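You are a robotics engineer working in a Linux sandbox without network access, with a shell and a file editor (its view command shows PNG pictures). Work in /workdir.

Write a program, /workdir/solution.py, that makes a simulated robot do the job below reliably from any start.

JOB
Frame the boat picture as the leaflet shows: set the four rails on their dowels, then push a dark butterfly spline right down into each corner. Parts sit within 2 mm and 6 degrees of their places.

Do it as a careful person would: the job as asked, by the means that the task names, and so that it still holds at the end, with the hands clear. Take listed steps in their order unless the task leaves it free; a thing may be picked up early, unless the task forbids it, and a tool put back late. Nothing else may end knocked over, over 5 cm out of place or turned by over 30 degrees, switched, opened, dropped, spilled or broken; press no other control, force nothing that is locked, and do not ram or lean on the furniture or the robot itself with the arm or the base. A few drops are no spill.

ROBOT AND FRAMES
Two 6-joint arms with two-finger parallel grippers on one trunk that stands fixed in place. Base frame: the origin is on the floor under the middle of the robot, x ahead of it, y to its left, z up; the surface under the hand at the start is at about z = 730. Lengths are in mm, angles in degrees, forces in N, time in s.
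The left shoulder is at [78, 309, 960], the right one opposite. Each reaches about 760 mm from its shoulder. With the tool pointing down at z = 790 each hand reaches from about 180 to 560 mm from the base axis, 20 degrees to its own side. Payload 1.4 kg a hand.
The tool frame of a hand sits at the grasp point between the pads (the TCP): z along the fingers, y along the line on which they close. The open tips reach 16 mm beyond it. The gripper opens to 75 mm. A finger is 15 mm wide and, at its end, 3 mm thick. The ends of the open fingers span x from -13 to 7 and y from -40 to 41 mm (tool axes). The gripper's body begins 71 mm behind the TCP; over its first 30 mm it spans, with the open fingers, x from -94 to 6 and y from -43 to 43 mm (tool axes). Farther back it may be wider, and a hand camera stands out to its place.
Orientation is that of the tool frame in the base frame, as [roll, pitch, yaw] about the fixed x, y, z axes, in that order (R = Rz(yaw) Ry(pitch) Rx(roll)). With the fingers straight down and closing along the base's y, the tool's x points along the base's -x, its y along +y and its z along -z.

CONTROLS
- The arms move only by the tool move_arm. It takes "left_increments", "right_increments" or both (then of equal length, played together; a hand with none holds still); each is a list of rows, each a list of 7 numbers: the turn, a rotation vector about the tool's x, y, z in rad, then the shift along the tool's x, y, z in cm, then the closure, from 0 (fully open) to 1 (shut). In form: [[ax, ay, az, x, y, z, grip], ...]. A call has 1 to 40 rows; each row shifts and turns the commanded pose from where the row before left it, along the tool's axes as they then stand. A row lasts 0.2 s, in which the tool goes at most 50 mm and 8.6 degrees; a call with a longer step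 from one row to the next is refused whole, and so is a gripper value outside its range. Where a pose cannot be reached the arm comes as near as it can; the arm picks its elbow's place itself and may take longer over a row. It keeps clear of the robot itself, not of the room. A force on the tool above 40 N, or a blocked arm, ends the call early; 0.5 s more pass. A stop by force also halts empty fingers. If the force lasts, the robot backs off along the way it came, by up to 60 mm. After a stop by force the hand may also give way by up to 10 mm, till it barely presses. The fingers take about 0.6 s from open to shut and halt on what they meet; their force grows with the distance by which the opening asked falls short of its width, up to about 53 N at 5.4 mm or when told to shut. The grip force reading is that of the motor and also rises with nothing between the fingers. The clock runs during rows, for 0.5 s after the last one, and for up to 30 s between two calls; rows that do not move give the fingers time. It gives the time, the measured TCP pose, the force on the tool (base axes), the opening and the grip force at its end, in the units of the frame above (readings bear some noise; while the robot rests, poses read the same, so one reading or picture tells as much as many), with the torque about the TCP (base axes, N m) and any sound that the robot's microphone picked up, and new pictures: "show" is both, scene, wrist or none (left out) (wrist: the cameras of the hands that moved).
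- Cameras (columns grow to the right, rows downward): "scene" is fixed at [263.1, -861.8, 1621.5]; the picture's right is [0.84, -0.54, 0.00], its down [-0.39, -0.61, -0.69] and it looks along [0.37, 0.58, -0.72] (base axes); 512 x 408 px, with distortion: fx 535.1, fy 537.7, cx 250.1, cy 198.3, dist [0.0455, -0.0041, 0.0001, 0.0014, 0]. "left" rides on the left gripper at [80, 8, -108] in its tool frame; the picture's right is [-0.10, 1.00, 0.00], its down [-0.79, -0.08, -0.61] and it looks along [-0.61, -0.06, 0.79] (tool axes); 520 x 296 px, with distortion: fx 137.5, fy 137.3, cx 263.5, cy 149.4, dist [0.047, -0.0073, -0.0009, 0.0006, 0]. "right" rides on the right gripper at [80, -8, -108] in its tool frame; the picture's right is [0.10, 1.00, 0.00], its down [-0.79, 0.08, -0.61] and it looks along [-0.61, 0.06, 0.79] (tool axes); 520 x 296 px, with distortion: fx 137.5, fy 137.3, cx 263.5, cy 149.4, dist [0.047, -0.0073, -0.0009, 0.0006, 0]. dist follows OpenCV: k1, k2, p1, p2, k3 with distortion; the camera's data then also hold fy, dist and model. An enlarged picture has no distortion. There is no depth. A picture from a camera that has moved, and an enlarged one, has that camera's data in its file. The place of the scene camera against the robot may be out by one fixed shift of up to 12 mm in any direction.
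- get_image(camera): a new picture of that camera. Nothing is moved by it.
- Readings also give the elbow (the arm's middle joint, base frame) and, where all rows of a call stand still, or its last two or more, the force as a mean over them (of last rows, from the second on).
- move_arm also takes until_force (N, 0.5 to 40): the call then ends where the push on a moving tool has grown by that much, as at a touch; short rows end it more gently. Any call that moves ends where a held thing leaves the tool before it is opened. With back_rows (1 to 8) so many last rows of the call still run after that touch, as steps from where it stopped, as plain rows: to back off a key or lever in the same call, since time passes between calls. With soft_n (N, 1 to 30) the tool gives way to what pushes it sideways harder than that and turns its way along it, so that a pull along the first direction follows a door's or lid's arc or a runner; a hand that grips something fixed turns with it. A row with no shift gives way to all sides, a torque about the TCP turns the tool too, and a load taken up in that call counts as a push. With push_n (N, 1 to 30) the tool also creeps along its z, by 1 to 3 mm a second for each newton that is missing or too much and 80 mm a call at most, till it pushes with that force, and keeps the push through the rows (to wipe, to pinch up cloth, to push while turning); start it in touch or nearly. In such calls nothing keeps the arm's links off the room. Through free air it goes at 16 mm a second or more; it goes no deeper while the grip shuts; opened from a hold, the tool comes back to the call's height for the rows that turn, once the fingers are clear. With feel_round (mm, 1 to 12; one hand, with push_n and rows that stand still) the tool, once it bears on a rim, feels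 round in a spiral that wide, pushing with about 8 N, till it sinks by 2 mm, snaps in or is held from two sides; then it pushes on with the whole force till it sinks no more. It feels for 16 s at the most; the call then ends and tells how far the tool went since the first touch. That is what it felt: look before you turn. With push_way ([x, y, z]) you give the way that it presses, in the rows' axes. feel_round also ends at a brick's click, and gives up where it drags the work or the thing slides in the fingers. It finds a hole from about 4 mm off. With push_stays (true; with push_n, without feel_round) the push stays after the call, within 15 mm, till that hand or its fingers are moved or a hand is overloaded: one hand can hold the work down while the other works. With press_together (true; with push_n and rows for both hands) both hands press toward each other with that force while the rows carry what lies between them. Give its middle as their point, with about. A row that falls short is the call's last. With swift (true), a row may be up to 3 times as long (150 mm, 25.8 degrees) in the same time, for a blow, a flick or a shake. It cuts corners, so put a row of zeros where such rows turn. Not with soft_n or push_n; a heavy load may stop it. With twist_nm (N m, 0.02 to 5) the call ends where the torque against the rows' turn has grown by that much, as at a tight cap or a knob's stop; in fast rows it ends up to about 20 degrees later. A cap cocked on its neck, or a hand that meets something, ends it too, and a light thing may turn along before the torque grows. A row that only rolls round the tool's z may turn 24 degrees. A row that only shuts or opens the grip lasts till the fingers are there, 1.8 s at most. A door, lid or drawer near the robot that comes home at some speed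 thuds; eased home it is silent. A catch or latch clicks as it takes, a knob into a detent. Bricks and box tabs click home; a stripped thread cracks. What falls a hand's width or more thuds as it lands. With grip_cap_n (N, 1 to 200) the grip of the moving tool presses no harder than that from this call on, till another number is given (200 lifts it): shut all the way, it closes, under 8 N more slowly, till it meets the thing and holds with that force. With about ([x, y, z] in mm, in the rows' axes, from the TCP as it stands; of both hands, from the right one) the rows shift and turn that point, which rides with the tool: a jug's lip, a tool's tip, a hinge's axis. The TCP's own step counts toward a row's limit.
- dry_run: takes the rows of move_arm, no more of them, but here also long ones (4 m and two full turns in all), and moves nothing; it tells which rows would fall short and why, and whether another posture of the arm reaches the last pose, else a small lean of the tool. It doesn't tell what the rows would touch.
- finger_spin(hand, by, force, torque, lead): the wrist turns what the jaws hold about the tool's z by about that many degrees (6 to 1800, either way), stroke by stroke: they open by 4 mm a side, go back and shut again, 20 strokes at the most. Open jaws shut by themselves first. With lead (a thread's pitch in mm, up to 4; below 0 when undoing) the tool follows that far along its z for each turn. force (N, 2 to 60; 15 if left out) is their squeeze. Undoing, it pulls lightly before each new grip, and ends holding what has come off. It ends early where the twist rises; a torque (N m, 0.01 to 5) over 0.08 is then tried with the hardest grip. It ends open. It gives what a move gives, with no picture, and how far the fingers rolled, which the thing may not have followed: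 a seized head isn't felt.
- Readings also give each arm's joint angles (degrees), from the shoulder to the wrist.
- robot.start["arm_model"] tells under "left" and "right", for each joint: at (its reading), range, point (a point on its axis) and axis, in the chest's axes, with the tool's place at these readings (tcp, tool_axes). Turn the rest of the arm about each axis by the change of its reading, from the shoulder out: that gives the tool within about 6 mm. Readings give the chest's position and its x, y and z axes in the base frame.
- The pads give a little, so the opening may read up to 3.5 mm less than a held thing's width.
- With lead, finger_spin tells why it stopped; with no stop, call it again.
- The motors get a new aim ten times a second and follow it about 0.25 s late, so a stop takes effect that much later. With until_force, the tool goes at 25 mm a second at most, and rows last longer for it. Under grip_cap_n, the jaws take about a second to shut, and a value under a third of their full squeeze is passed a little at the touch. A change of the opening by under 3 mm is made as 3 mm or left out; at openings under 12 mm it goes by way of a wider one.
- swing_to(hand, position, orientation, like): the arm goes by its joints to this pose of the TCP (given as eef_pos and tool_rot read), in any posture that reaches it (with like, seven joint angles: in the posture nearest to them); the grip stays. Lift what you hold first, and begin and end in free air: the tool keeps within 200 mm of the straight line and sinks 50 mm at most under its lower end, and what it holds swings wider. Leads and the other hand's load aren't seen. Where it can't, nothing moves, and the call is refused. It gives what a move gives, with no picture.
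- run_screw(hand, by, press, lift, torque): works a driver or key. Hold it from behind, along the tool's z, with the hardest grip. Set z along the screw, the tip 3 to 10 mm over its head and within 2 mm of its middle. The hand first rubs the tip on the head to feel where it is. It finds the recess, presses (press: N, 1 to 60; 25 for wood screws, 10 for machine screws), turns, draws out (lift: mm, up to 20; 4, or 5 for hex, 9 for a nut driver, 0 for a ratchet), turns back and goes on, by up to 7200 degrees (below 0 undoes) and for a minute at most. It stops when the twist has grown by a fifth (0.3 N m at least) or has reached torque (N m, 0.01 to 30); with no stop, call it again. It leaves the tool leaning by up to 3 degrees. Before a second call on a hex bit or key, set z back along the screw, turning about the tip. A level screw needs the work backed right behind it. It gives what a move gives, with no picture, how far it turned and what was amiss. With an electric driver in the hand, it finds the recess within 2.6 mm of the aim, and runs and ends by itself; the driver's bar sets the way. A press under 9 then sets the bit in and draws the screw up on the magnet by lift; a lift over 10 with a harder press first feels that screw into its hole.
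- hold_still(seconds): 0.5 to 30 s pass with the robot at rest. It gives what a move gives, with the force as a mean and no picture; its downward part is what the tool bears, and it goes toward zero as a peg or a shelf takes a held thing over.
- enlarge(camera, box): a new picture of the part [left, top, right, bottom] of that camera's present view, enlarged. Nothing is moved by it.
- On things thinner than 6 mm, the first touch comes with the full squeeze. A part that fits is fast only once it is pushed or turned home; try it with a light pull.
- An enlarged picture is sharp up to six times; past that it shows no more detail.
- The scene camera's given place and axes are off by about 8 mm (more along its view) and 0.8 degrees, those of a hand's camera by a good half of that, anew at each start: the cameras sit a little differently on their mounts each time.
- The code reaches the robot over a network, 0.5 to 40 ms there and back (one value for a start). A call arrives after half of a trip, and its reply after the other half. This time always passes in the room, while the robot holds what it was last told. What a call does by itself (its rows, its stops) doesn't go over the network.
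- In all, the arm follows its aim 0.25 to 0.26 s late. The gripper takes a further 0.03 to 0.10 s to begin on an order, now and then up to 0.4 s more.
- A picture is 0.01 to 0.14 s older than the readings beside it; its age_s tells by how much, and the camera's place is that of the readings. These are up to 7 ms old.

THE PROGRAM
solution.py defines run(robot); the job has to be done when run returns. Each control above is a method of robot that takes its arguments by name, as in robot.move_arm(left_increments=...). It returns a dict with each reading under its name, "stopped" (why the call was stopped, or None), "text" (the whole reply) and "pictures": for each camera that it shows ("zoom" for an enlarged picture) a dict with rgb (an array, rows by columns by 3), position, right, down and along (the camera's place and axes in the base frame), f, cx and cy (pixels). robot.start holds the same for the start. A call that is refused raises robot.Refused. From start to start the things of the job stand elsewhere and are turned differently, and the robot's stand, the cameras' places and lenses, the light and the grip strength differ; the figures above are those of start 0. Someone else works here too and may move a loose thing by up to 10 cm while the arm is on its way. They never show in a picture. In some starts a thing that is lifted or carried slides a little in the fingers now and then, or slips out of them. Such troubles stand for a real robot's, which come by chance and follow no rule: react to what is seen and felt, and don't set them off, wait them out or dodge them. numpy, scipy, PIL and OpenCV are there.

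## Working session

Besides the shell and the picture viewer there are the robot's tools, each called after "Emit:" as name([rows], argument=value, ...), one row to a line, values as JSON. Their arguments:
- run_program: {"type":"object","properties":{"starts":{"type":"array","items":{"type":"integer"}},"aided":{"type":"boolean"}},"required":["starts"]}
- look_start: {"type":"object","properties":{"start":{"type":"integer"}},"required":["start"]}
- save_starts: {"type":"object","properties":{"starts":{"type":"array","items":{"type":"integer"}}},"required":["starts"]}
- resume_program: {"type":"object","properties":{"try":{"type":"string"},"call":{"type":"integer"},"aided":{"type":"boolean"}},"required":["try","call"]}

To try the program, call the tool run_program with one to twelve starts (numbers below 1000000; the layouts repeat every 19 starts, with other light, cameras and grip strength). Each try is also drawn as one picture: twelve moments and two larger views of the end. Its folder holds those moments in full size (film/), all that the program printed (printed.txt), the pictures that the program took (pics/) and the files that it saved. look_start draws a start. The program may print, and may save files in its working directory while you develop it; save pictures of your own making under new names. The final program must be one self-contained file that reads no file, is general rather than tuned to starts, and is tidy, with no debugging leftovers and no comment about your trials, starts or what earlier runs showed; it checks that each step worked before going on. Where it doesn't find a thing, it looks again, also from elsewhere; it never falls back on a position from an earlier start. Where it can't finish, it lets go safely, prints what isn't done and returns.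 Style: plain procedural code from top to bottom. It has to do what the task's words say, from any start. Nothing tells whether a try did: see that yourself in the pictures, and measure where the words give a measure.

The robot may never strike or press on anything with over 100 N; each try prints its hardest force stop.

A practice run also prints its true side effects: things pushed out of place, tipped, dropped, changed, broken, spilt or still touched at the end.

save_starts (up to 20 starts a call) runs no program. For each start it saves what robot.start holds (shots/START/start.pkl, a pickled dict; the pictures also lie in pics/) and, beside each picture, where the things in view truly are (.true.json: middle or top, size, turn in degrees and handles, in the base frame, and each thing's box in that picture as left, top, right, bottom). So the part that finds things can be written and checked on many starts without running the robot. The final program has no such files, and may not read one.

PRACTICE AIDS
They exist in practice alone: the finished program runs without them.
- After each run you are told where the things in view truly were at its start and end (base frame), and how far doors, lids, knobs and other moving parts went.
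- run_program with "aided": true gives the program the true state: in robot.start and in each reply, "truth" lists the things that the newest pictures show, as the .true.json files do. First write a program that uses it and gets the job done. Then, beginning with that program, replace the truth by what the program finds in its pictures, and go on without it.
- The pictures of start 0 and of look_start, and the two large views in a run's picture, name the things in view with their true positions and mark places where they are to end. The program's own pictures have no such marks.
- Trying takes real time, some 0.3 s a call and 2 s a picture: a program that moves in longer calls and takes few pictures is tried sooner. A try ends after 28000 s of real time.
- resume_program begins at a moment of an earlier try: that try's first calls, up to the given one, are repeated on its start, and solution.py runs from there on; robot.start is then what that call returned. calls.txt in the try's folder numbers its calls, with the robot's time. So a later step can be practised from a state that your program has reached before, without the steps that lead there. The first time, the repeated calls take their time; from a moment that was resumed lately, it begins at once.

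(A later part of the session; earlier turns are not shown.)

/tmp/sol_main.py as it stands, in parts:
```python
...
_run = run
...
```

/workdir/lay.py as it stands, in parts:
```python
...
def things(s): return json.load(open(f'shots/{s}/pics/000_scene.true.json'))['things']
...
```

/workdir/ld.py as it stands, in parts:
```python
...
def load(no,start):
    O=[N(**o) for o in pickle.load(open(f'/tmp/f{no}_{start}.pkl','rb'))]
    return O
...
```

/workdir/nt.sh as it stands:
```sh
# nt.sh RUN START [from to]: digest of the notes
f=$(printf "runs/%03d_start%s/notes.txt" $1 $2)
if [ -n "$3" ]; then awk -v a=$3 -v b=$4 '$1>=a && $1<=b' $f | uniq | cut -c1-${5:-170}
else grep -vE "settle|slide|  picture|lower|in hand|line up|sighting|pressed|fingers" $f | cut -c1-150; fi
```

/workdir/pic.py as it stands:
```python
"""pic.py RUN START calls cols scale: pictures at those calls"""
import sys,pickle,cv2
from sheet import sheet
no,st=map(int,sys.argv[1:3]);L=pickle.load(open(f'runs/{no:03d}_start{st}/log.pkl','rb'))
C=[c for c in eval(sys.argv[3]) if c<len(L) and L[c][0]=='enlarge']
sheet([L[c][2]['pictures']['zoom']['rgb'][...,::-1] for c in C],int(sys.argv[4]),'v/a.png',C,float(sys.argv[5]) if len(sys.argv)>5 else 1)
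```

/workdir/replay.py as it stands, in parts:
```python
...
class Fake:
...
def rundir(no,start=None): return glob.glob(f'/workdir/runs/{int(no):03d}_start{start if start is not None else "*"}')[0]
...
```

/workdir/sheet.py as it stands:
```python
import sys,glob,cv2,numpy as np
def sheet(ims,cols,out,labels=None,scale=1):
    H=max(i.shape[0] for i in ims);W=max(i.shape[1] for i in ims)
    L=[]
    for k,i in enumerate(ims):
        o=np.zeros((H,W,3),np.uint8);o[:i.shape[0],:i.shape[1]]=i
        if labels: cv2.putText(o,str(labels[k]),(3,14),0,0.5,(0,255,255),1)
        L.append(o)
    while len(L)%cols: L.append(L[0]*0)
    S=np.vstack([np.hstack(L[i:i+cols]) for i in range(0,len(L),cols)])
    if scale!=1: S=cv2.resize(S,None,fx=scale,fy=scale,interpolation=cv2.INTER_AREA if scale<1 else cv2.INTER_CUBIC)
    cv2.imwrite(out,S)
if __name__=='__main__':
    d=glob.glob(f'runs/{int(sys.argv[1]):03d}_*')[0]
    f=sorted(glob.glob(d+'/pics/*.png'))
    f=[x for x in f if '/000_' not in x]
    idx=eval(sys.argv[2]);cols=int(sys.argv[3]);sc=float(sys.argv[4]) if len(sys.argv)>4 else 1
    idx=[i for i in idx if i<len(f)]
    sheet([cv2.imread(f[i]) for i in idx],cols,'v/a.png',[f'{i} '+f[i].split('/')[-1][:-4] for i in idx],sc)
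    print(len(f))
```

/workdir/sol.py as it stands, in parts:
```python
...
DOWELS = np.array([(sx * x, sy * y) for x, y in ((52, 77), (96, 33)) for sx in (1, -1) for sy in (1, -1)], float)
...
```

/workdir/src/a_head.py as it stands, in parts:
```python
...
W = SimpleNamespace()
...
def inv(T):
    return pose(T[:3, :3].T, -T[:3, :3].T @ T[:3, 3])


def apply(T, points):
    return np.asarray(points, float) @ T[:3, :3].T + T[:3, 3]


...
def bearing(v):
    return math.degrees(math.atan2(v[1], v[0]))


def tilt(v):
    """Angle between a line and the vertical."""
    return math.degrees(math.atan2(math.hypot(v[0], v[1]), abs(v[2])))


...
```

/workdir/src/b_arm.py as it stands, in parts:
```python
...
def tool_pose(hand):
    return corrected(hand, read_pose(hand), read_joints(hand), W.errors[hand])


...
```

View /workdir/runs/014_start2/film.png

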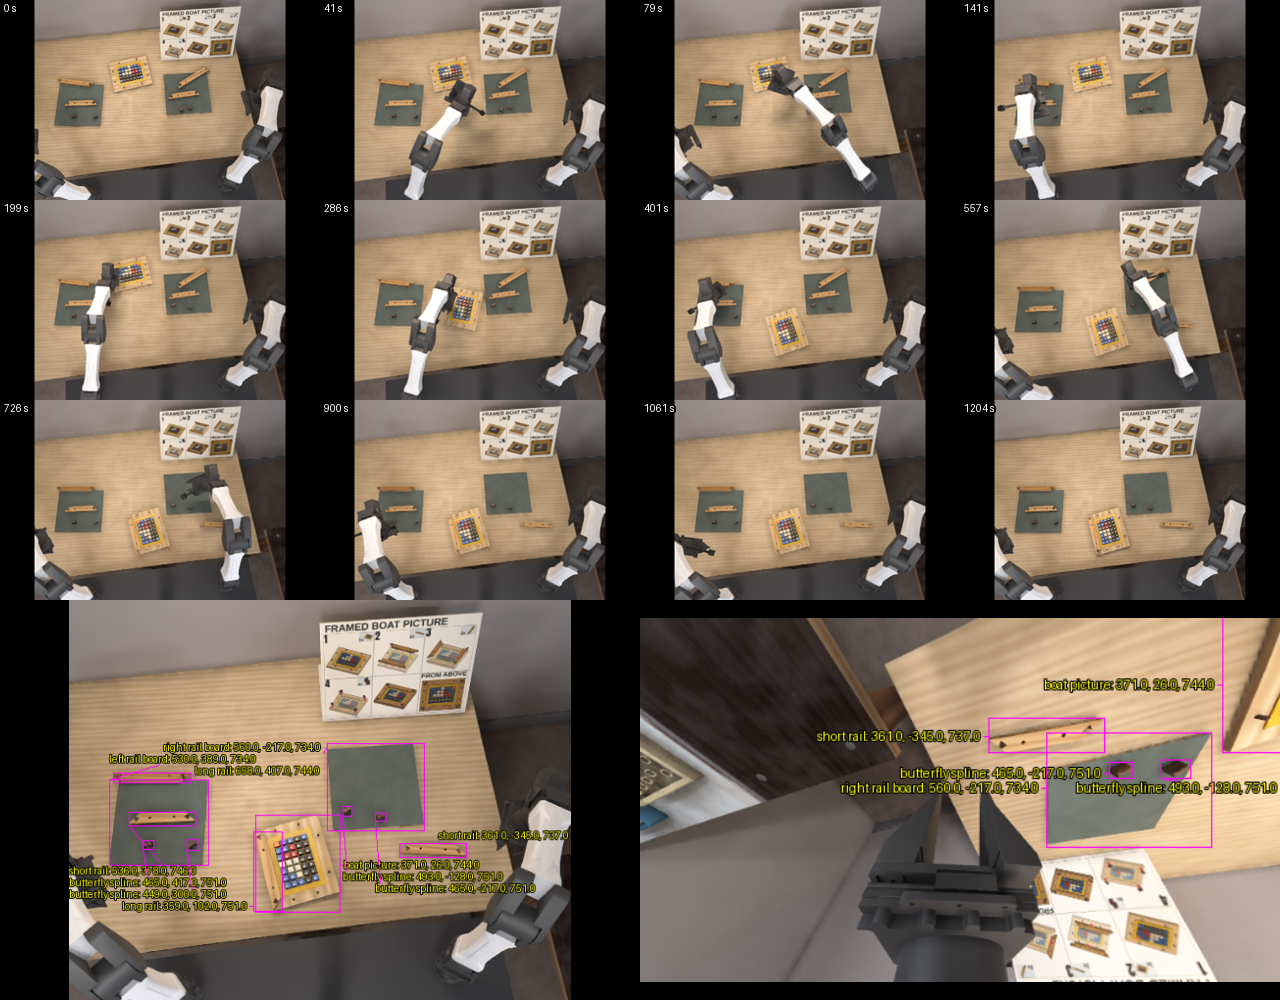

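```bash
cd /workdir; cat lay.py | head -40; cat > h1.py <<'E'
import lay, numpy as np, math
for s in range(19):
    th=lay.things(s)
    bs=[t for t in th if 'board' in t['name']]
    for t in th:
        if 'rail' in t['name'] and 'board' not in t['name']:
            b=min(bs,key=lambda b:np.linalg.norm(np.array(b['centre'])-t['centre']))
            a=math.radians(b['yaw']); R=np.array([[math.cos(a),math.sin(a)],[-math.sin(a),math.cos(a)]])
            loc=R@(np.array(t['centre'][:2])-b['centre'][:2])
            r=np.hypot(t['centre'][0]-60,abs(t['centre'][1])-300)
            if t['tilt']>1 or r>560: print(s,t['name'],np.round(t['centre']),'r',round(r),'tilt',round(t['tilt'],1),'yaw',round(t['yaw']),'board yaw',round(b['yaw']),'rel',round((t['yaw']-b['yaw'])%90),'loc',loc.round(),b.get('size'))
E
python h1.py
```

```text
import json,numpy as np,cv2
from sheet import sheet
def things(s): return json.load(open(f'shots/{s}/pics/000_scene.true.json'))['things']
def canvas(sc=0.42):
    im=np.full((int(720*sc),int(1300*sc),3),255,np.uint8)
    def P(p): return (int((650-p[1])*sc),int((860-p[0])*sc))
    for sy in (300,-300):
        for r in (490,540,600): cv2.circle(im,P((60,sy)),int(r*sc),(200,200,255),1)
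    for x in (200,300,400,500,600,700): cv2.line(im,P((x,650)),P((x,-650)),(235,235,235),1)
    return im,P
def box(im,P,c,size,yaw,col,th=1):
    a=np.radians(yaw);R=np.array([[np.cos(a),-np.sin(a)],[np.sin(a),np.cos(a)]])
    pts=[P(np.array(c[:2])+R@(np.array(k)*np.array(size[:2])/2)) for k in ((1,1),(1,-1),(-1,-1),(-1,1))]
    cv2.polylines(im,[np.array(pts)],True,col,th,cv2.LINE_AA)
if __name__=='__main__':
    ims=[]
    for s in range(19):
        im,P=canvas()
        for t in things(s):
            n=t['name'];col=(0,150,0) if 'board' in n else (0,180,220) if 'picture' in n else (0,0,0) if 'spline' in n else (200,80,0)
            box(im,P,t['centre'],t['size'],t['yaw'],col,2 if t['tilt']>3 else 1)
        ims.append(im)
    sheet(ims[:10],3,'v/a.png',list(range(10)));sheet(ims[10:],3,'v/b.png',list(range(10,19)))
0 long rail [628. 230. 746.] r 572 tilt 0 yaw -90 board yaw -90 rel 0 loc [ 0. 80.] [250.0, 240.0, 9.0]
0 long rail [ 614. -413.  746.] r 565 tilt 0 yaw 98 board yaw -101 rel 19 loc [41. 89.] [250.0, 240.0, 9.0]
1 long rail [665. 442. 744.] r 621 tilt 8 yaw -59 board yaw -89 rel 30 loc [-62. 133.] [250.0, 240.0, 9.0]
1 long rail [ 661. -296.  744.] r 601 tilt 11 yaw 103 board yaw -89 rel 12 loc [ 34. 130.] [250.0, 240.0, 9.0]
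2 long rail [694. 408. 745.] r 643 tilt 17 yaw 75 board yaw -98 rel 83 loc [-37. 124.] [250.0, 240.0, 9.0]
2 long rail [ 646. -264.  746.] r 587 tilt 0 yaw -64 board yaw -93 rel 29 loc [42. 88.] [250.0, 240.0, 9.0]
3 long rail [659. 471. 744.] r 623 tilt 7 yaw -131 board yaw -95 rel 54 loc [-26. 135.] [250.0, 240.0, 9.0]
3 long rail [ 618. -203.  746.] r 566 tilt 0 yaw 75 board yaw -105 rel 0 loc [ 0. 80.] [250.0, 240.0, 9.0]
4 long rail [628. 380. 746.] r 574 tilt 0 yaw -90 board yaw -90 rel 0 loc [ 0. 80.] [250.0, 240.0, 9.0]
4 long rail [ 625. -233.  746.] r 569 tilt 0 yaw 95 board yaw -85 rel 0 loc [-0. 79.] [250.0, 240.0, 9.0]
5 long rail [646. 333. 746.] r 587 tilt 0 yaw 59 board yaw -96 rel 65 loc [-49. 119.] [250.0, 240.0, 9.0]
6 long rail [ 629. -258.  746.] r 571 tilt 0 yaw 78 board yaw -106 rel 4 loc [-32.  87.] [250.0, 240.0, 9.0]
7 long rail [604. 444. 746.] r 563 tilt 0 yaw 82 board yaw -80 rel 72 loc [-28.  82.] [250.0, 240.0, 9.0]
7 long rail [ 628. -190.  746.] r 579 tilt 0 yaw 90 board yaw -90 rel 0 loc [ 0. 80.] [250.0, 240.0, 9.0]
9 long rail [620. 342. 746.] r 562 tilt 0 yaw -84 board yaw -84 rel 0 loc [ 0. 79.] [250.0, 240.0, 9.0]
10 long rail [669. 407. 746.] r 618 tilt 6 yaw 51 board yaw -89 rel 50 loc [-73. 122.] [250.0, 240.0, 9.0]
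10 long rail [ 655. -287.  746.] r 595 tilt 0 yaw -70 board yaw -90 rel 20 loc [ 30. 113.] [250.0, 240.0, 9.0]
11 long rail [668. 417. 745.] r 619 tilt 7 yaw -64 board yaw -99 rel 35 loc [-44. 132.] [250.0, 240.0, 9.0]
12 long rail [656. 335. 746.] r 597 tilt 0 yaw -90 board yaw -90 rel 0 loc [ 0. 80.] [250.0, 240.0, 9.0]
12 long rail [ 656. -278.  746.] r 596 tilt 0 yaw 89 board yaw -91 rel 0 loc [-0. 80.] [250.0, 240.0, 9.0]
13 long rail [663. 367. 745.] r 607 tilt 5 yaw -23 board yaw -79 rel 56 loc [-10. 135.] [250.0, 240.0, 9.0]
14 long rail [659. 377. 746.] r 604 tilt 0 yaw -82 board yaw -96 rel 14 loc [-31. 111.] [250.0, 240.0, 9.0]
14 long rail [ 625. -296.  746.] r 565 tilt 0 yaw 119 board yaw -90 rel 29 loc [ 38. 105.] [250.0, 240.0, 9.0]
15 long rail [641. 323. 746.] r 581 tilt 0 yaw -69 board yaw -69 rel 0 loc [-0. 80.] [250.0, 240.0, 9.0]
15 long rail [ 642. -378.  746.] r 587 tilt 0 yaw 81 board yaw -99 rel 0 loc [ 0. 80.] [250.0, 240.0, 9.0]
16 long rail [648. 341. 746.] r 589 tilt 0 yaw 76 board yaw -99 rel 85 loc [-36.  60.] [250.0, 240.0, 9.0]
16 long rail [ 678. -290.  746.] r 618 tilt 0 yaw 90 board yaw -90 rel 0 loc [ 0. 80.] [250.0, 240.0, 9.0]
17 long rail [628. 429. 746.] r 582 tilt 0 yaw -77 board yaw -77 rel 0 loc [ 0. 80.] [250.0, 240.0, 9.0]
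17 long rail [ 625. -188.  746.] r 576 tilt 0 yaw 91 board yaw -89 rel 0 loc [-1. 80.] [250.0, 240.0, 9.0]
18 long rail [677. 291. 746.] r 617 tilt 0 yaw -87 board yaw -103 rel 16 loc [-614.  -47.] [250.0, 240.0, 9.0]
18 long rail [ 654. -383.  746.] r 600 tilt 0 yaw -118 board yaw -103 rel 75 loc [48. 82.] [250.0, 240.0, 9.0]
```

```bash
cd /workdir; sh nt.sh 14 2 251 275 200; sh nt.sh 14 2 375 412 200
```

```text
251   refit long [0.96, 454, [702.5, 407.3, 744.4], [-4.1, -1.3, -1.6, -0.1, 0.1, 1.0]]
251 rake [702.5, 407.3, 744.4] 36.0 56.0 [-1.0, 0.1, -0.0] 0
255   refit long [0.99, 272, [703.3, 404.0, 743.9], [2.9, 1.7, -0.1, -0.1, 0.0, -1.2]]
255       settle [-0.0, 3.6, 31.0] 0.8 [-0.8, 3.3, 26.5] [-0.3, -0.4, 2.1]
256       settle [-2.6, -0.5, 0.7] 0.54 [-1.5, 0.2, -1.9] [-2.9, -0.2, 2.3]
257       settle [-0.8, -0.2, 1.0] 0.15 [-0.1, 0.5, -2.3] [-0.5, 0.9, 2.8]
257       settle [-0.8, -0.2, 17.0] 0.15 [-0.1, 0.5, 13.7] [-0.5, 0.9, 2.8]
258       settle [-1.3, -0.5, 1.1] 0.34 [0.4, 0.1, -0.8] [-11.3, -0.8, 3.0]
259       settle [-1.0, -0.5, 0.0] 0.28 [1.1, 0.3, -1.4] [-11.4, -2.1, 3.1]
259       slide [-63.9, 3.2, 0.0] 2.79 [-11.4, -2.1, 3.1] 0.0
260       slide [-54.0, 1.0, -5.2] 6.01 [7.0, 0.7, -2.0] 0.0
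261       slide [-28.2, 0.8, -0.5] 4.85 [8.5, 1.1, -0.7] 0.0
262       slide [-9.2, -1.0, -2.4] 5.61 [8.7, 0.2, -1.5] 0.0
263       slide [-2.8, -0.8, -4.3] 6.55 [9.0, 1.1, -1.4] 0.0
375       settle [2.5, 0.5, 0.9] 0.33 [-0.2, -0.0, -1.2] [0.8, -0.8, 1.8]
376       settle [-2.6, -0.4, -3.3] 0.76 [-1.6, -0.2, -1.7] [7.7, 0.3, -0.8]
378   shut 27.1 28.0 [-2.2, -0.2, -2.9] [2.6, 0.2, -0.6]
381     in hand 0.92 172 [-1.3, -0.2, 0.8, -0.7, -0.2, -0.4]
381 put in long 1
383     picture 0.93 511 [-0.5, 0.3, 0.5, -0.1, -0.3, -0.1]
385     in hand 0.93 167 [0.0, -0.0, -0.1, -0.3, -0.1, 0.0]
388     in hand 0.93 171 [-0.1, -0.0, 0.1, -0.1, 0.0, -0.0]
388     picture 0.92 175 [-0.7, 0.2, 0.0, -0.2, -0.1, 0.0]
388    line up 5.02 28.5 [-4.3, -2.3, 28.8, -0.9, 0.3, 0.2]
391     in hand 0.92 168 [-0.0, -0.0, 0.0, -0.0, 0.0, 0.0]
391     picture 0.91 159 [-0.0, 0.1, -1.0, -0.1, -0.1, 0.0]
391    line up 0.37 25.69 [-0.1, 0.3, 25.7, -0.0, -0.0, -0.0]
394     in hand 0.93 170 [0.0, 0.0, -0.0, -0.0, -0.0, 0.0]
394     picture 0.93 159 [-0.2, -0.4, -0.3, -0.2, -0.1, 0.0]
394    line up 0.37 23.55 [-0.2, -0.2, 23.6, -0.1, 0.1, -0.1]
397     in hand 0.91 167 [-0.0, 0.0, 0.0, 0.1, 0.0, 0.0]
397     picture 0.9 144 [0.4, 0.1, -0.2, -0.1, -0.1, -0.0]
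397    line up 0.66 22.39 [0.4, 0.5, 22.4, 0.1, -0.0, -0.0]
400     in hand 0.91 166 [0.0, 0.0, -0.0, 0.0, 0.0, 0.0]
400     picture 0.87 138 [0.1, 0.0, -0.3, -0.1, -0.0, -0.0]
400    line up 0.56 20.83 [0.3, 0.4, 20.8, 0.1, -0.0, -0.0]
401    lower [0.0, 0.2, 10.5, 0.0, 0.1, -0.0] [1.1, 1.4, -2.0] [-2.1, -2.8, 0.7]
402    lower [0.3, 0.5, 7.2, 0.1, 0.1, -0.0] [0.9, 1.1, -1.3] [-7.0, -9.2, 0.9]
403    lower [-0.7, 0.4, 3.2, 0.1, 0.3, -0.0] [1.8, 1.3, -5.0] [-6.2, -7.4, 6.6]
404    lower [-0.6, 0.0, 2.6, 0.4, 0.5, -0.1] [1.6, 1.6, -8.1] [-2.7, -3.9, 9.5]
408     in hand 0.94 177 [0.1, 0.0, -0.0, 0.2, 0.1, 0.1]
410 set down [597.4, -281.3, 748.7] None
410       settle [-1.9, 0.8, 32.9] 0.49 [0.0, -0.0, 32.0] [-9.0, 0.1, 0.0]
411       settle [-0.7, 0.9, 2.4] 0.49 [1.7, 0.3, 0.9] [2.5, -0.8, 1.4]
412       settle [-0.9, 1.1, -1.0] 0.35 [2.1, -0.2, -0.4] [4.2, 0.1, 0.9]
412       settle [-0.9, 1.1, 8.0] 0.35 [2.1, -0.2, 8.6] [4.2, 0.1, 0.9]
```

```bash
cd /workdir; cat grab.py ld.py rp.py replay.py | head -120; python - <<'E'
import pickle
L=pickle.load(open('/workdir/runs/014_start2/log.pkl','rb'))
print([i for i in range(262,310) if L[i][0]=='enlarge'])
E
```

```text
"""python3 grab.py NO START: keep every fit of a run (views, start pose, result) in /tmp/fNO_START.pkl"""
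import sys,copy
from rp import *
no,start=map(int,sys.argv[1:3])
d=rundir(no,start)
sp=importlib.util.spec_from_file_location('old',f'/workdir/ver/{no:03d}.py');S=importlib.util.module_from_spec(sp);sp.loader.exec_module(S)
r=Fake(d);out=[];fit=S.fit;V={}
names={id(S.picture_edges):'picture',id(S.finger_edges):'finger',**{id(e):k for k,e in S.EDGES.items()}}
def spy(views,edges,T,reach,spread=(20,20,20,10,10,10),blockers=(),**k):
    res=fit(views,edges,T,reach,spread,blockers,**k)
    for v in views:
        if id(v) not in V: V[id(v)]=(v,{a:b for a,b in vars(v).items() if a!='light'})
    out.append(dict(call=r.i,who=sys._getframe(1).f_code.co_name,what=names[id(edges)],views=[V[id(v)][1] for v in views],T=T,reach=reach,spread=spread,blockers=blockers,res=res.T,score=res.score,hits=res.hits,
      seated=set(S.W.seated),held=S.W.held and vars(copy.deepcopy(S.W.held)),pic=S.W.picture,keys=S.W.keys,mount=dict(S.W.mount),wood=dict(S.W.wood)))
    return res
S.fit=spy
try: S._run(r)
except End as e: print(e)
pickle.dump(out,open(f'/tmp/f{no}_{start}.pkl','wb'))
import solution as S, pickle, numpy as np, cv2, time
from types import SimpleNamespace as N
from sheet import sheet
W=S.W; W.robot=N()
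def load(no,start):
    O=[N(**o) for o in pickle.load(open(f'/tmp/f{no}_{start}.pkl','rb'))]
    return O
def use(o):
    W.seated=set(o.seated);W.held=o.held and N(**o.held);W.picture=o.pic;W.keys=o.keys;W.mount=o.mount;W.wood=o.wood
    return [N(**v,light=(v['rgb'].astype(np.float32)/255)**2.2) for v in o.views]
def edges(o): return S.picture_edges if o.what=='picture' else S.EDGES[o.what]
def draw(view,e,T,blockers=(),sc=1.5,crop=None,gain=1):
    im=cv2.resize((255*(view.rgb[...,::-1]/255)**gain).astype(np.uint8),None,fx=sc,fy=sc,interpolation=cv2.INTER_CUBIC)
    if e is not None:
      A=e(view,S.apply(S.inv(T),view.T[:3,3]),False)
      for place,prism in blockers: A=A[~S.hidden(S.apply(S.inv(place)@T,A[:,:3]),S.apply(S.inv(place),view.T[:3,3]),*prism)]
      A,found,n,w=S.find_edges(view,S.inv(view.T)@T,A,2)
      u=S.project(view,S.apply(T,A[:,:3]));er=abs(((found-u)*n).sum(1))
      for p,k in zip(u,(er<1)&(w>0)): cv2.circle(im,tuple(int(x) for x in ((p+.5)*sc-.5)*8),9,(0,255,0) if k else (255,0,255),-1,cv2.LINE_AA,3)
    if crop:
        c=(S.project(view,T[None,:3,3])[0]*sc).astype(int);im=cv2.getRectSubPix(im,(2*crop,2*crop),(float(c[0]),float(c[1])))
    return im
"""replay a run, keeping every fit: from rp import *; F=go(no,start)"""
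import solution as S, pickle, numpy as np, cv2, importlib.util, os
from replay import Fake, End, rundir
from sheet import sheet
def go(no,start=None,until=None,echo=False,own=True):
    global S
    d=rundir(no,start)
    f=f'/workdir/ver/{int(no):03d}.py'
    if own and os.path.exists(f):
        sp=importlib.util.spec_from_file_location('old',f);S=importlib.util.module_from_spec(sp);sp.loader.exec_module(S)
    r=Fake(d);F=[];fit=S.fit;S.ECHO=echo
    if until: r.log=r.log[:until+1]
    def spy(views,edges,T,reach,spread=(20,20,20,10,10,10),blockers=(),**k):
        res=fit(views,edges,T,reach,spread,blockers,**k)
        F.append(S.SimpleNamespace(call=r.i,views=views,edges=edges,T0=T,res=res,blockers=blockers,seated=set(S.W.seated),reach=reach,spread=spread));return res
    S.fit=spy
    try: S._run(r)
    except End as e: print(e)
    S.fit=fit
    return S,F
def show(f,sc=1.5,T=None):
    ims=[];T=f.res.T if T is None else T;S.W.seated=f.seated
    for view in f.views:
        im=cv2.resize(view.rgb[...,::-1],None,fx=sc,fy=sc,interpolation=cv2.INTER_CUBIC)
        A=f.edges(view,S.apply(S.inv(T),view.T[:3,3]),False)
        for place,prism in f.blockers: A=A[~S.hidden(S.apply(S.inv(place)@T,A[:,:3]),S.apply(S.inv(place),view.T[:3,3]),*prism)]
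        A,found,n,w=S.find_edges(view,S.inv(view.T)@T,A,2)
        u=S.project(view,S.apply(T,A[:,:3]));e=abs(((found-u)*n).sum(1))
        for p,k in zip(u,(e<1)&(w>0)): cv2.circle(im,tuple(int(x) for x in ((p+.5)*sc-.5)*8),9,(0,255,0) if k else (255,0,255),-1,cv2.LINE_AA,3)
        ims.append(im)
    return ims
def sheet_of(F,calls,cols=2,sc=1.5,pick=lambda f:True):
    ims=[];lab=[]
    for c in calls:
        fs=[f for f in F if f.call==c and pick(f)]
        for e in {id(f.edges) for f in fs}:
            f=max((f for f in fs if id(f.edges)==e),key=lambda f:f.res.score)
            for im in show(f,sc): ims.append(im);lab.append(f'{c} {f.res.score:.2f} {f.res.hits}')
    sheet(ims,cols,'v/a.png',lab)
"""offline replay: python3 replay.py RUNDIR"""
import pickle,sys,glob,importlib,numpy as np
class End(BaseException): pass
class Fake:
    class Refused(Exception): pass
    def __init__(s,d,strict=True):
        s.log=pickle.load(open(d+'/log.pkl','rb'));s.start=s.log[0][2];s.i=0
    def __getattr__(s,n):
        def f(**k):
            s.i+=1
            if s.i>=len(s.log): raise End('log ended')
            if s.log[s.i][0]!=n: raise End(f'diverged at {s.i}: {n} vs {s.log[s.i][0]}')
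            return s.log[s.i][2]
        return f
def rundir(no,start=None): return glob.glob(f'/workdir/runs/{int(no):03d}_start{start if start is not None else "*"}')[0]
if __name__=='__main__':
    import solution as S
    try: S._run(Fake(rundir(*sys.argv[1:3])))
    except End as e: print(e)
[269, 271, 273, 275, 277, 279, 281, 283, 286, 288, 290, 292, 294, 296, 298, 301, 304, 307]
```

```bash
cd /workdir; python pic.py 14 2 "[232,233,235,238,240,241,269,275,277,279]" 3 1
```

```text
(no output)
```

View /workdir/v/a.png

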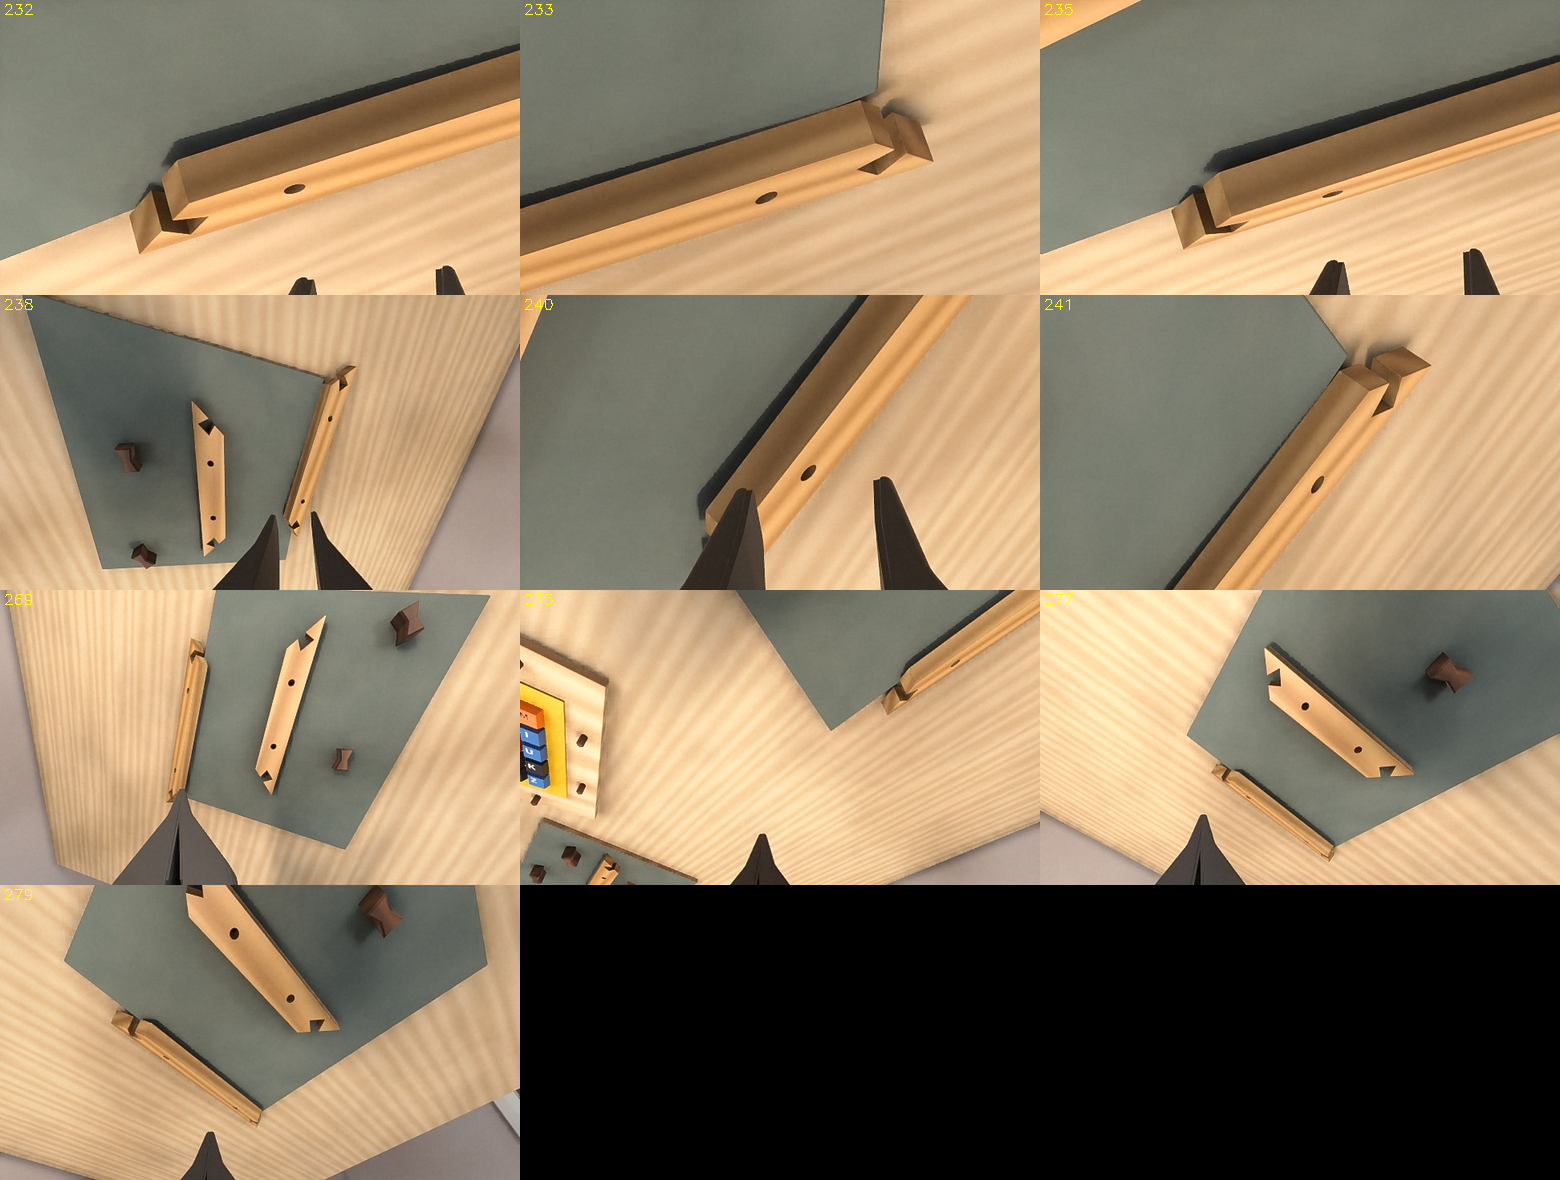

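```bash
cd /workdir; sh nt.sh 14 7 | grep -E "tow|survey" | cut -c1-200; echo; sh nt.sh 14 11 | grep -E "tow|survey|rake"; python - <<'E'
import lay
for s in (7,11):
    for t in lay.things(s): print(s,t['name'],t['centre'],t['yaw'],t['tilt'])
E
grep survey runs/014_start7/notes.txt runs/014_start11/notes.txt | sed 's/.*\]\] //' 
```

```text
93 survey [['spline', 470.0, -183.0, 750.0, 1.0], ['spline', 400.0, -89.0, 738.0, 0.88], ['short', 552.0, -197.0, 746.0, 0.97], ['long', 621.0, -183.0
93 tow left 0 9.33 171.45 [-125.3, -193.1, 0.0] [-52.0, 77.0, 4.2] 0 [364.02, 49.08, 97.07, -4.14]
119 tow left 0 5.76 45.13 [-45.3, -1.4, 0.0] [-52.0, 77.0, 4.2] 0 [386.68, 53.4, 51.9, 3.94]

97 survey [['spline', 463.0, -226.0, 751.0, 0.99], ['spline', 415.0, -69.0, 741.0, 1.0], ['short', 533.0, -260.0, 745.0, 0.99], ['long', 618.0, -240.0
97 tow left 12 31.97 247.04 [-291.1, -87.0, 0.0] [-52.0, 77.0, 4.2] 0 [360.61, 56.56, 68.75, 17.06]
130 tow left 0 20.73 194.76 [-161.3, -5.2, 0.0] [-52.0, 77.0, 4.2] 0 [374.86, 80.96, 54.09, 15.04]
152 tow left 0 -5.65 38.23 [49.6, -84.9, 0.0] [-96.0, 33.0, 4.2] 0 [373.86, 39.55, 97.69, -13.09]
229 survey [['spline', 463.0, -226.0, 751.0, 0.99], ['short', 533.0, -260.0, 745.0, 0.99], ['long', 618.0, -240.0, 740.0, 0.98], ['spline', 445.0, 297
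229 tow right 0 -5.73 88.65 [-26.3, -86.8, 0.0] [-96.0, 33.0, 4.2] 0 [371.57, -51.39, 84.8, -14.44]
253 rake [672.9, 417.4, 744.1] 27.0 41.06 [-0.9, -0.3, -0.0] 0
734 survey [['spline', 480.0, -104.0, 741.0, 0.99], ['spline', 240.0, -553.0, 747.0, 0], ['spline', 381.0, 344.0, 738.0, 0.99], ['spline', 267.0, 56.0
7 boat picture [501.0, 116.0, 744.0] -165.0 0
7 long rail [604.0, 444.0, 746.0] 82.0 0
7 short rail [534.0, 393.0, 746.0] -77.0 0
7 butterfly spline [455.0, 410.0, 751.0] -70.0 0
7 butterfly spline [455.0, 315.0, 751.0] -141.0 0
7 long rail [628.0, -190.0, 746.0] 90.0 0
7 short rail [558.0, -202.0, 746.0] -82.0 0
7 butterfly spline [409.0, -91.0, 736.0] -93.0 90
7 butterfly spline [479.0, -185.0, 751.0] 179.0 0
7 left rail board [528.0, 402.0, 734.0] -80.0 0
7 right rail board [548.0, -190.0, 734.0] -90.0 0
11 boat picture [630.0, 65.0, 744.0] 17.0 0
11 long rail [668.0, 417.0, 745.0] -64.0 7
11 short rail [535.0, 384.0, 746.0] -96.0 0
11 butterfly spline [464.0, 464.0, 751.0] 63.0 0
11 butterfly spline [445.0, 296.0, 751.0] 15.0 0
11 long rail [615.0, -239.0, 746.0] 77.0 0
11 short rail [531.0, -260.0, 746.0] 71.0 0
11 butterfly spline [416.0, -68.0, 741.0] -111.0 90
11 butterfly spline [464.0, -226.0, 751.0] -18.0 0
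11 right rail board [537.0, -222.0, 734.0] -103.0 0
11 left rail board [531.0, 394.0, 734.0] -99.0 0
[[512.0, 410.0], [540.0, -188.0]]
[[534.0, 396.0], [536.0, -222.0]]
[[534.0, 396.0], [566.0, -234.0]]
[[534.0, 396.0], [564.0, -234.0]]
```

View /workdir/runs/014_start11/film.png

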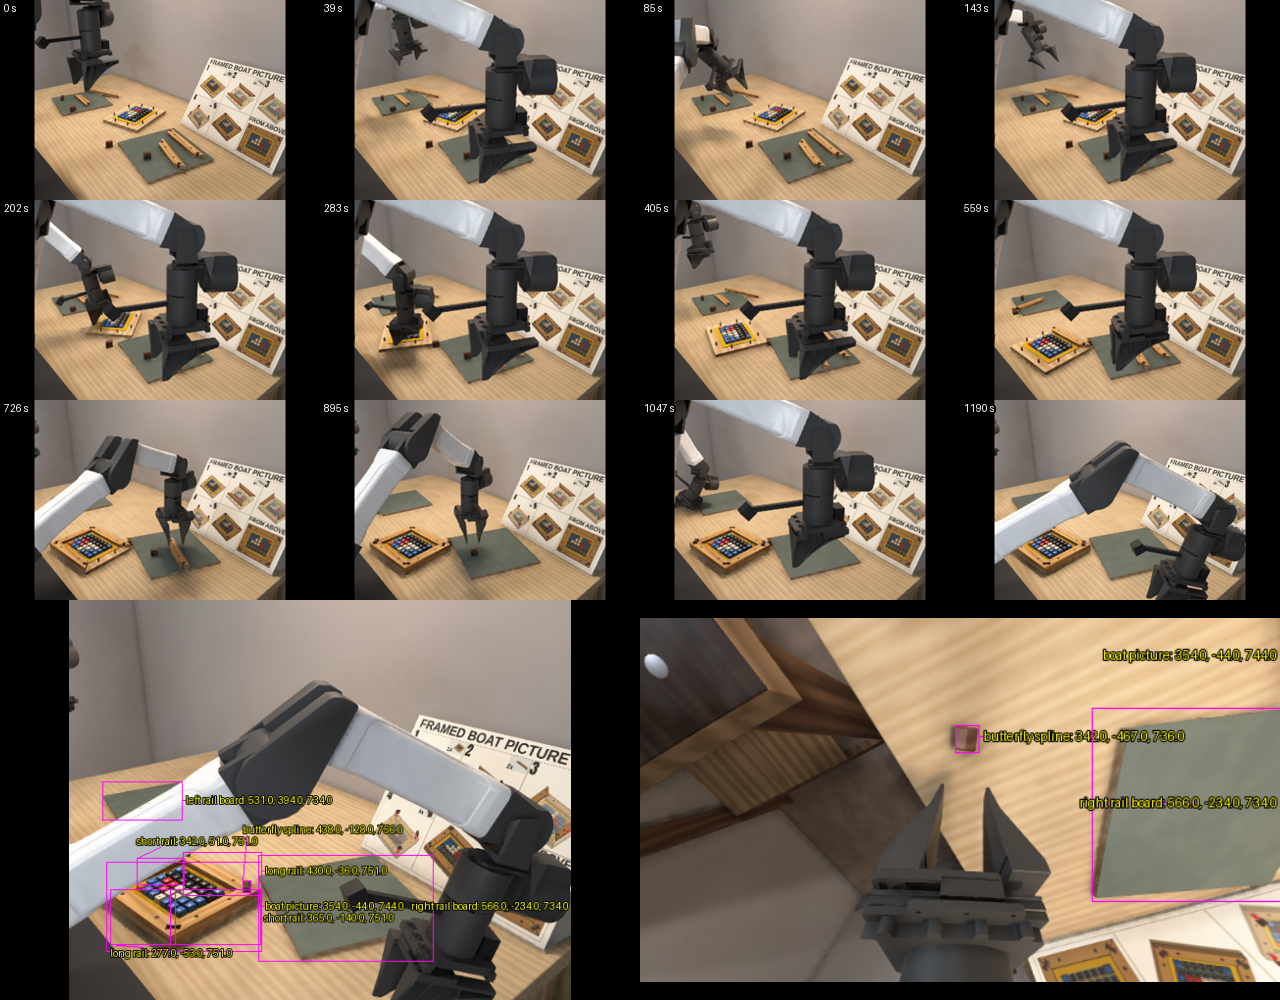

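```bash
cd /workdir; ls runs | tail -14; cat > tw.py <<'E'
import sys,copy
from rp import *
import math
no,start,until=map(int,sys.argv[1:4])
d=rundir(no,start)
sp=importlib.util.spec_from_file_location('old',f'/workdir/ver/{no:03d}.py');S=importlib.util.module_from_spec(sp);sp.loader.exec_module(S)
r=Fake(d);r.log=r.log[:until];W=S.W
tp=S.tow_picture;sl=S.slide;info={}
def slide(hand,shift):
    info['P0']=W.picture.copy();info['t0']=S.tool_pose(hand);sl(hand,shift);info['t1']=S.tool_pose(hand)
def tow(*a):
    info.clear();res=tp(*a)
    if info:
        P0,P1=info['P0'],W.picture;h=S.apply(S.inv(P0),info['t0'][:3,3])[:2]
        h=S.DOWELS[np.linalg.norm(S.DOWELS-h,axis=1).argmin()]
        pull=(S.apply(P1,(*h,0))-S.apply(P0,(*h,0)))[:2]
        y0=S.bearing(P0[:,0]);ask=(S.bearing(h)+y0-S.bearing(pull)+180)%360-180
        turn=(S.bearing(P1[:,0])-y0+180)%360-180
        pred=-ask+2*math.degrees(math.atan(math.tan(math.radians(ask/2))*math.exp(-np.linalg.norm(pull)/110)))
        print(no,start,r.i,'from',P0[:2,3].round(),round(y0),'to',P1[:2,3].round(),'handle',h,'pull',pull.round(),'toolpull',(info['t1']-info['t0'])[:3,3].round(),'askew',round(ask),'turn',round(turn,1),'pred',round(pred,1),'tilt',round(S.tilt(info['t0'][:3,2])),'handturn',round(S.bearing(info['t1'][:,1])-S.bearing(info['t0'][:,1]),1))
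    return res
S.tow_picture=tow;S.slide=slide
try: S._run(r)
except End as e: pass
E
(python tw.py 14 11 255; python tw.py 14 7 150; python tw.py 14 3 220) > /tmp/a.txt 2>&1 & (python tw.py 14 2 215; python tw.py 12 0 200; python tw.py 12 6 200; python tw.py 12 8 200) > /tmp/b.txt 2>&1; wait; cat /tmp/a.txt /tmp/b.txt
```

```text
009_start29
009_start30
010_start4
011_start4
011_start5
012_start0
012_start3
012_start6
012_start8
013_start0
014_start11
014_start2
014_start3
014_start7
14 11 130 from [635.  66.] 17 to [533.  66.] handle [-52.  77.] pull [-119.  -36.] toolpull [-119.  -34.    1.] askew -56 turn 25.0 pred 36.4 tilt 13 handturn 0.4
14 11 152 from [534.  68.] 42 to [388.  82.] handle [-52.  77.] pull [-148.   -4.] toolpull [-147.   -5.    0.] askew -16 turn 11.5 pred 11.6 tilt 0 handturn 0.9
14 11 174 from [390.  81.] 54 to [411.  28.] handle [-96.  33.] pull [ 49. -80.] toolpull [ 49. -83.   1.] askew -87 turn 21.9 pred 42.7 tilt 0 handturn -0.4
14 11 249 from [413.  27.] 76 to [354. -46.] handle [-96.  33.] pull [-24. -88.] toolpull [-25. -86.   1.] askew -18 turn 21.1 pred 10.0 tilt 0 handturn -0.2
14 7 119 from [491. 122.] 16 to [432.  50.] handle [-52.  77.] pull [ -80. -120.] toolpull [ -81. -120.    1.] askew -96 turn 33.0 pred 62.9 tilt 0 handturn 0.6
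14 7 137 from [430.  49.] 49 to [389.  57.] handle [-52.  77.] pull [-42.  -4.] toolpull [-40.  -3.   0.] askew -13 turn 7.9 pred 4.0 tilt 0 handturn 0.8
14 2 125 from [721.  89.] 97 to [675.  71.] handle [96. 33.] pull [-70. -34.] toolpull [-69. -31.  -1.] askew -91 turn 16.6 pred 37.7 tilt 36 handturn 1.2
14 2 147 from [677.  74.] 113 to [611.  61.] handle [96. 33.] pull [-90. -46.] toolpull [-90. -44.  -1.] askew -75 turn 23.7 pred 41.0 tilt 24 handturn -0.1
14 2 169 from [613.  62.] 137 to [501.  34.] handle [96. 33.] pull [-120.  -67.] toolpull [-120.  -66.   -1.] askew -53 turn 22.6 pred 36.7 tilt 6 handturn 0.1
14 2 192 from [503.  35.] 160 to [407.  13.] handle [ 52. -77.] pull [-145.  -53.] toolpull [-143.  -53.    0.] askew -96 turn 36.4 pred 65.5 tilt 0 handturn 0.4
14 2 212 from [409.  12.] -163 to [371.  36.] handle [ 96. -33.] pull [-37.  32.] toolpull [-35.  31.  -0.] askew 39 turn -5.1 pred -13.5 tilt 0 handturn 0.5
12 0 109 from [619. -66.] 15 to [500. -39.] handle [-96.  33.] pull [-118.   39.] toolpull [-118.   40.    0.] askew 14 turn -6.8 pred -9.5 tilt 13 handturn 0.3
12 0 137 from [500. -38.] 8 to [369.   6.] handle [-96.  33.] pull [-129.   52.] toolpull [-127.   52.    1.] askew 11 turn -4.7 pred -7.9 tilt 0 handturn -0.1
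12 6 107 from [584.  67.] 80 to [464.  48.] handle [-52.  77.] pull [-123.   -9.] toolpull [-121.   -9.   -0.] askew 20 turn -6.5 pred -13.5 tilt 12 handturn 0.1
12 6 131 from [465.  48.] 74 to [358.  28.] handle [-52.  77.] pull [-90. -51.] toolpull [-90. -53.  -0.] askew -12 turn 22.3 pred 7.1 tilt 0 handturn -0.4
12 8 112 from [620.  12.] 142 to [508.   1.] handle [96. 33.] pull [-117.  -44.] toolpull [-113.  -41.    5.] askew -39 turn 19.1 pred 26.2 tilt 11 handturn 0.6
12 8 135 from [510.   0.] 161 to [427.  53.] handle [52. 77.] pull [-102.  105.] toolpull [-103.  105.   -0.] askew 83 turn -34.7 pred -56.6 tilt 0 handturn 0.2
12 8 162 from [430.  54.] 127 to [352.  19.] handle [-52.  77.] pull [-114.  -13.] toolpull [-111.  -12.    1.] askew 65 turn -26.5 pred -39.4 tilt 0 handturn -0.8
```

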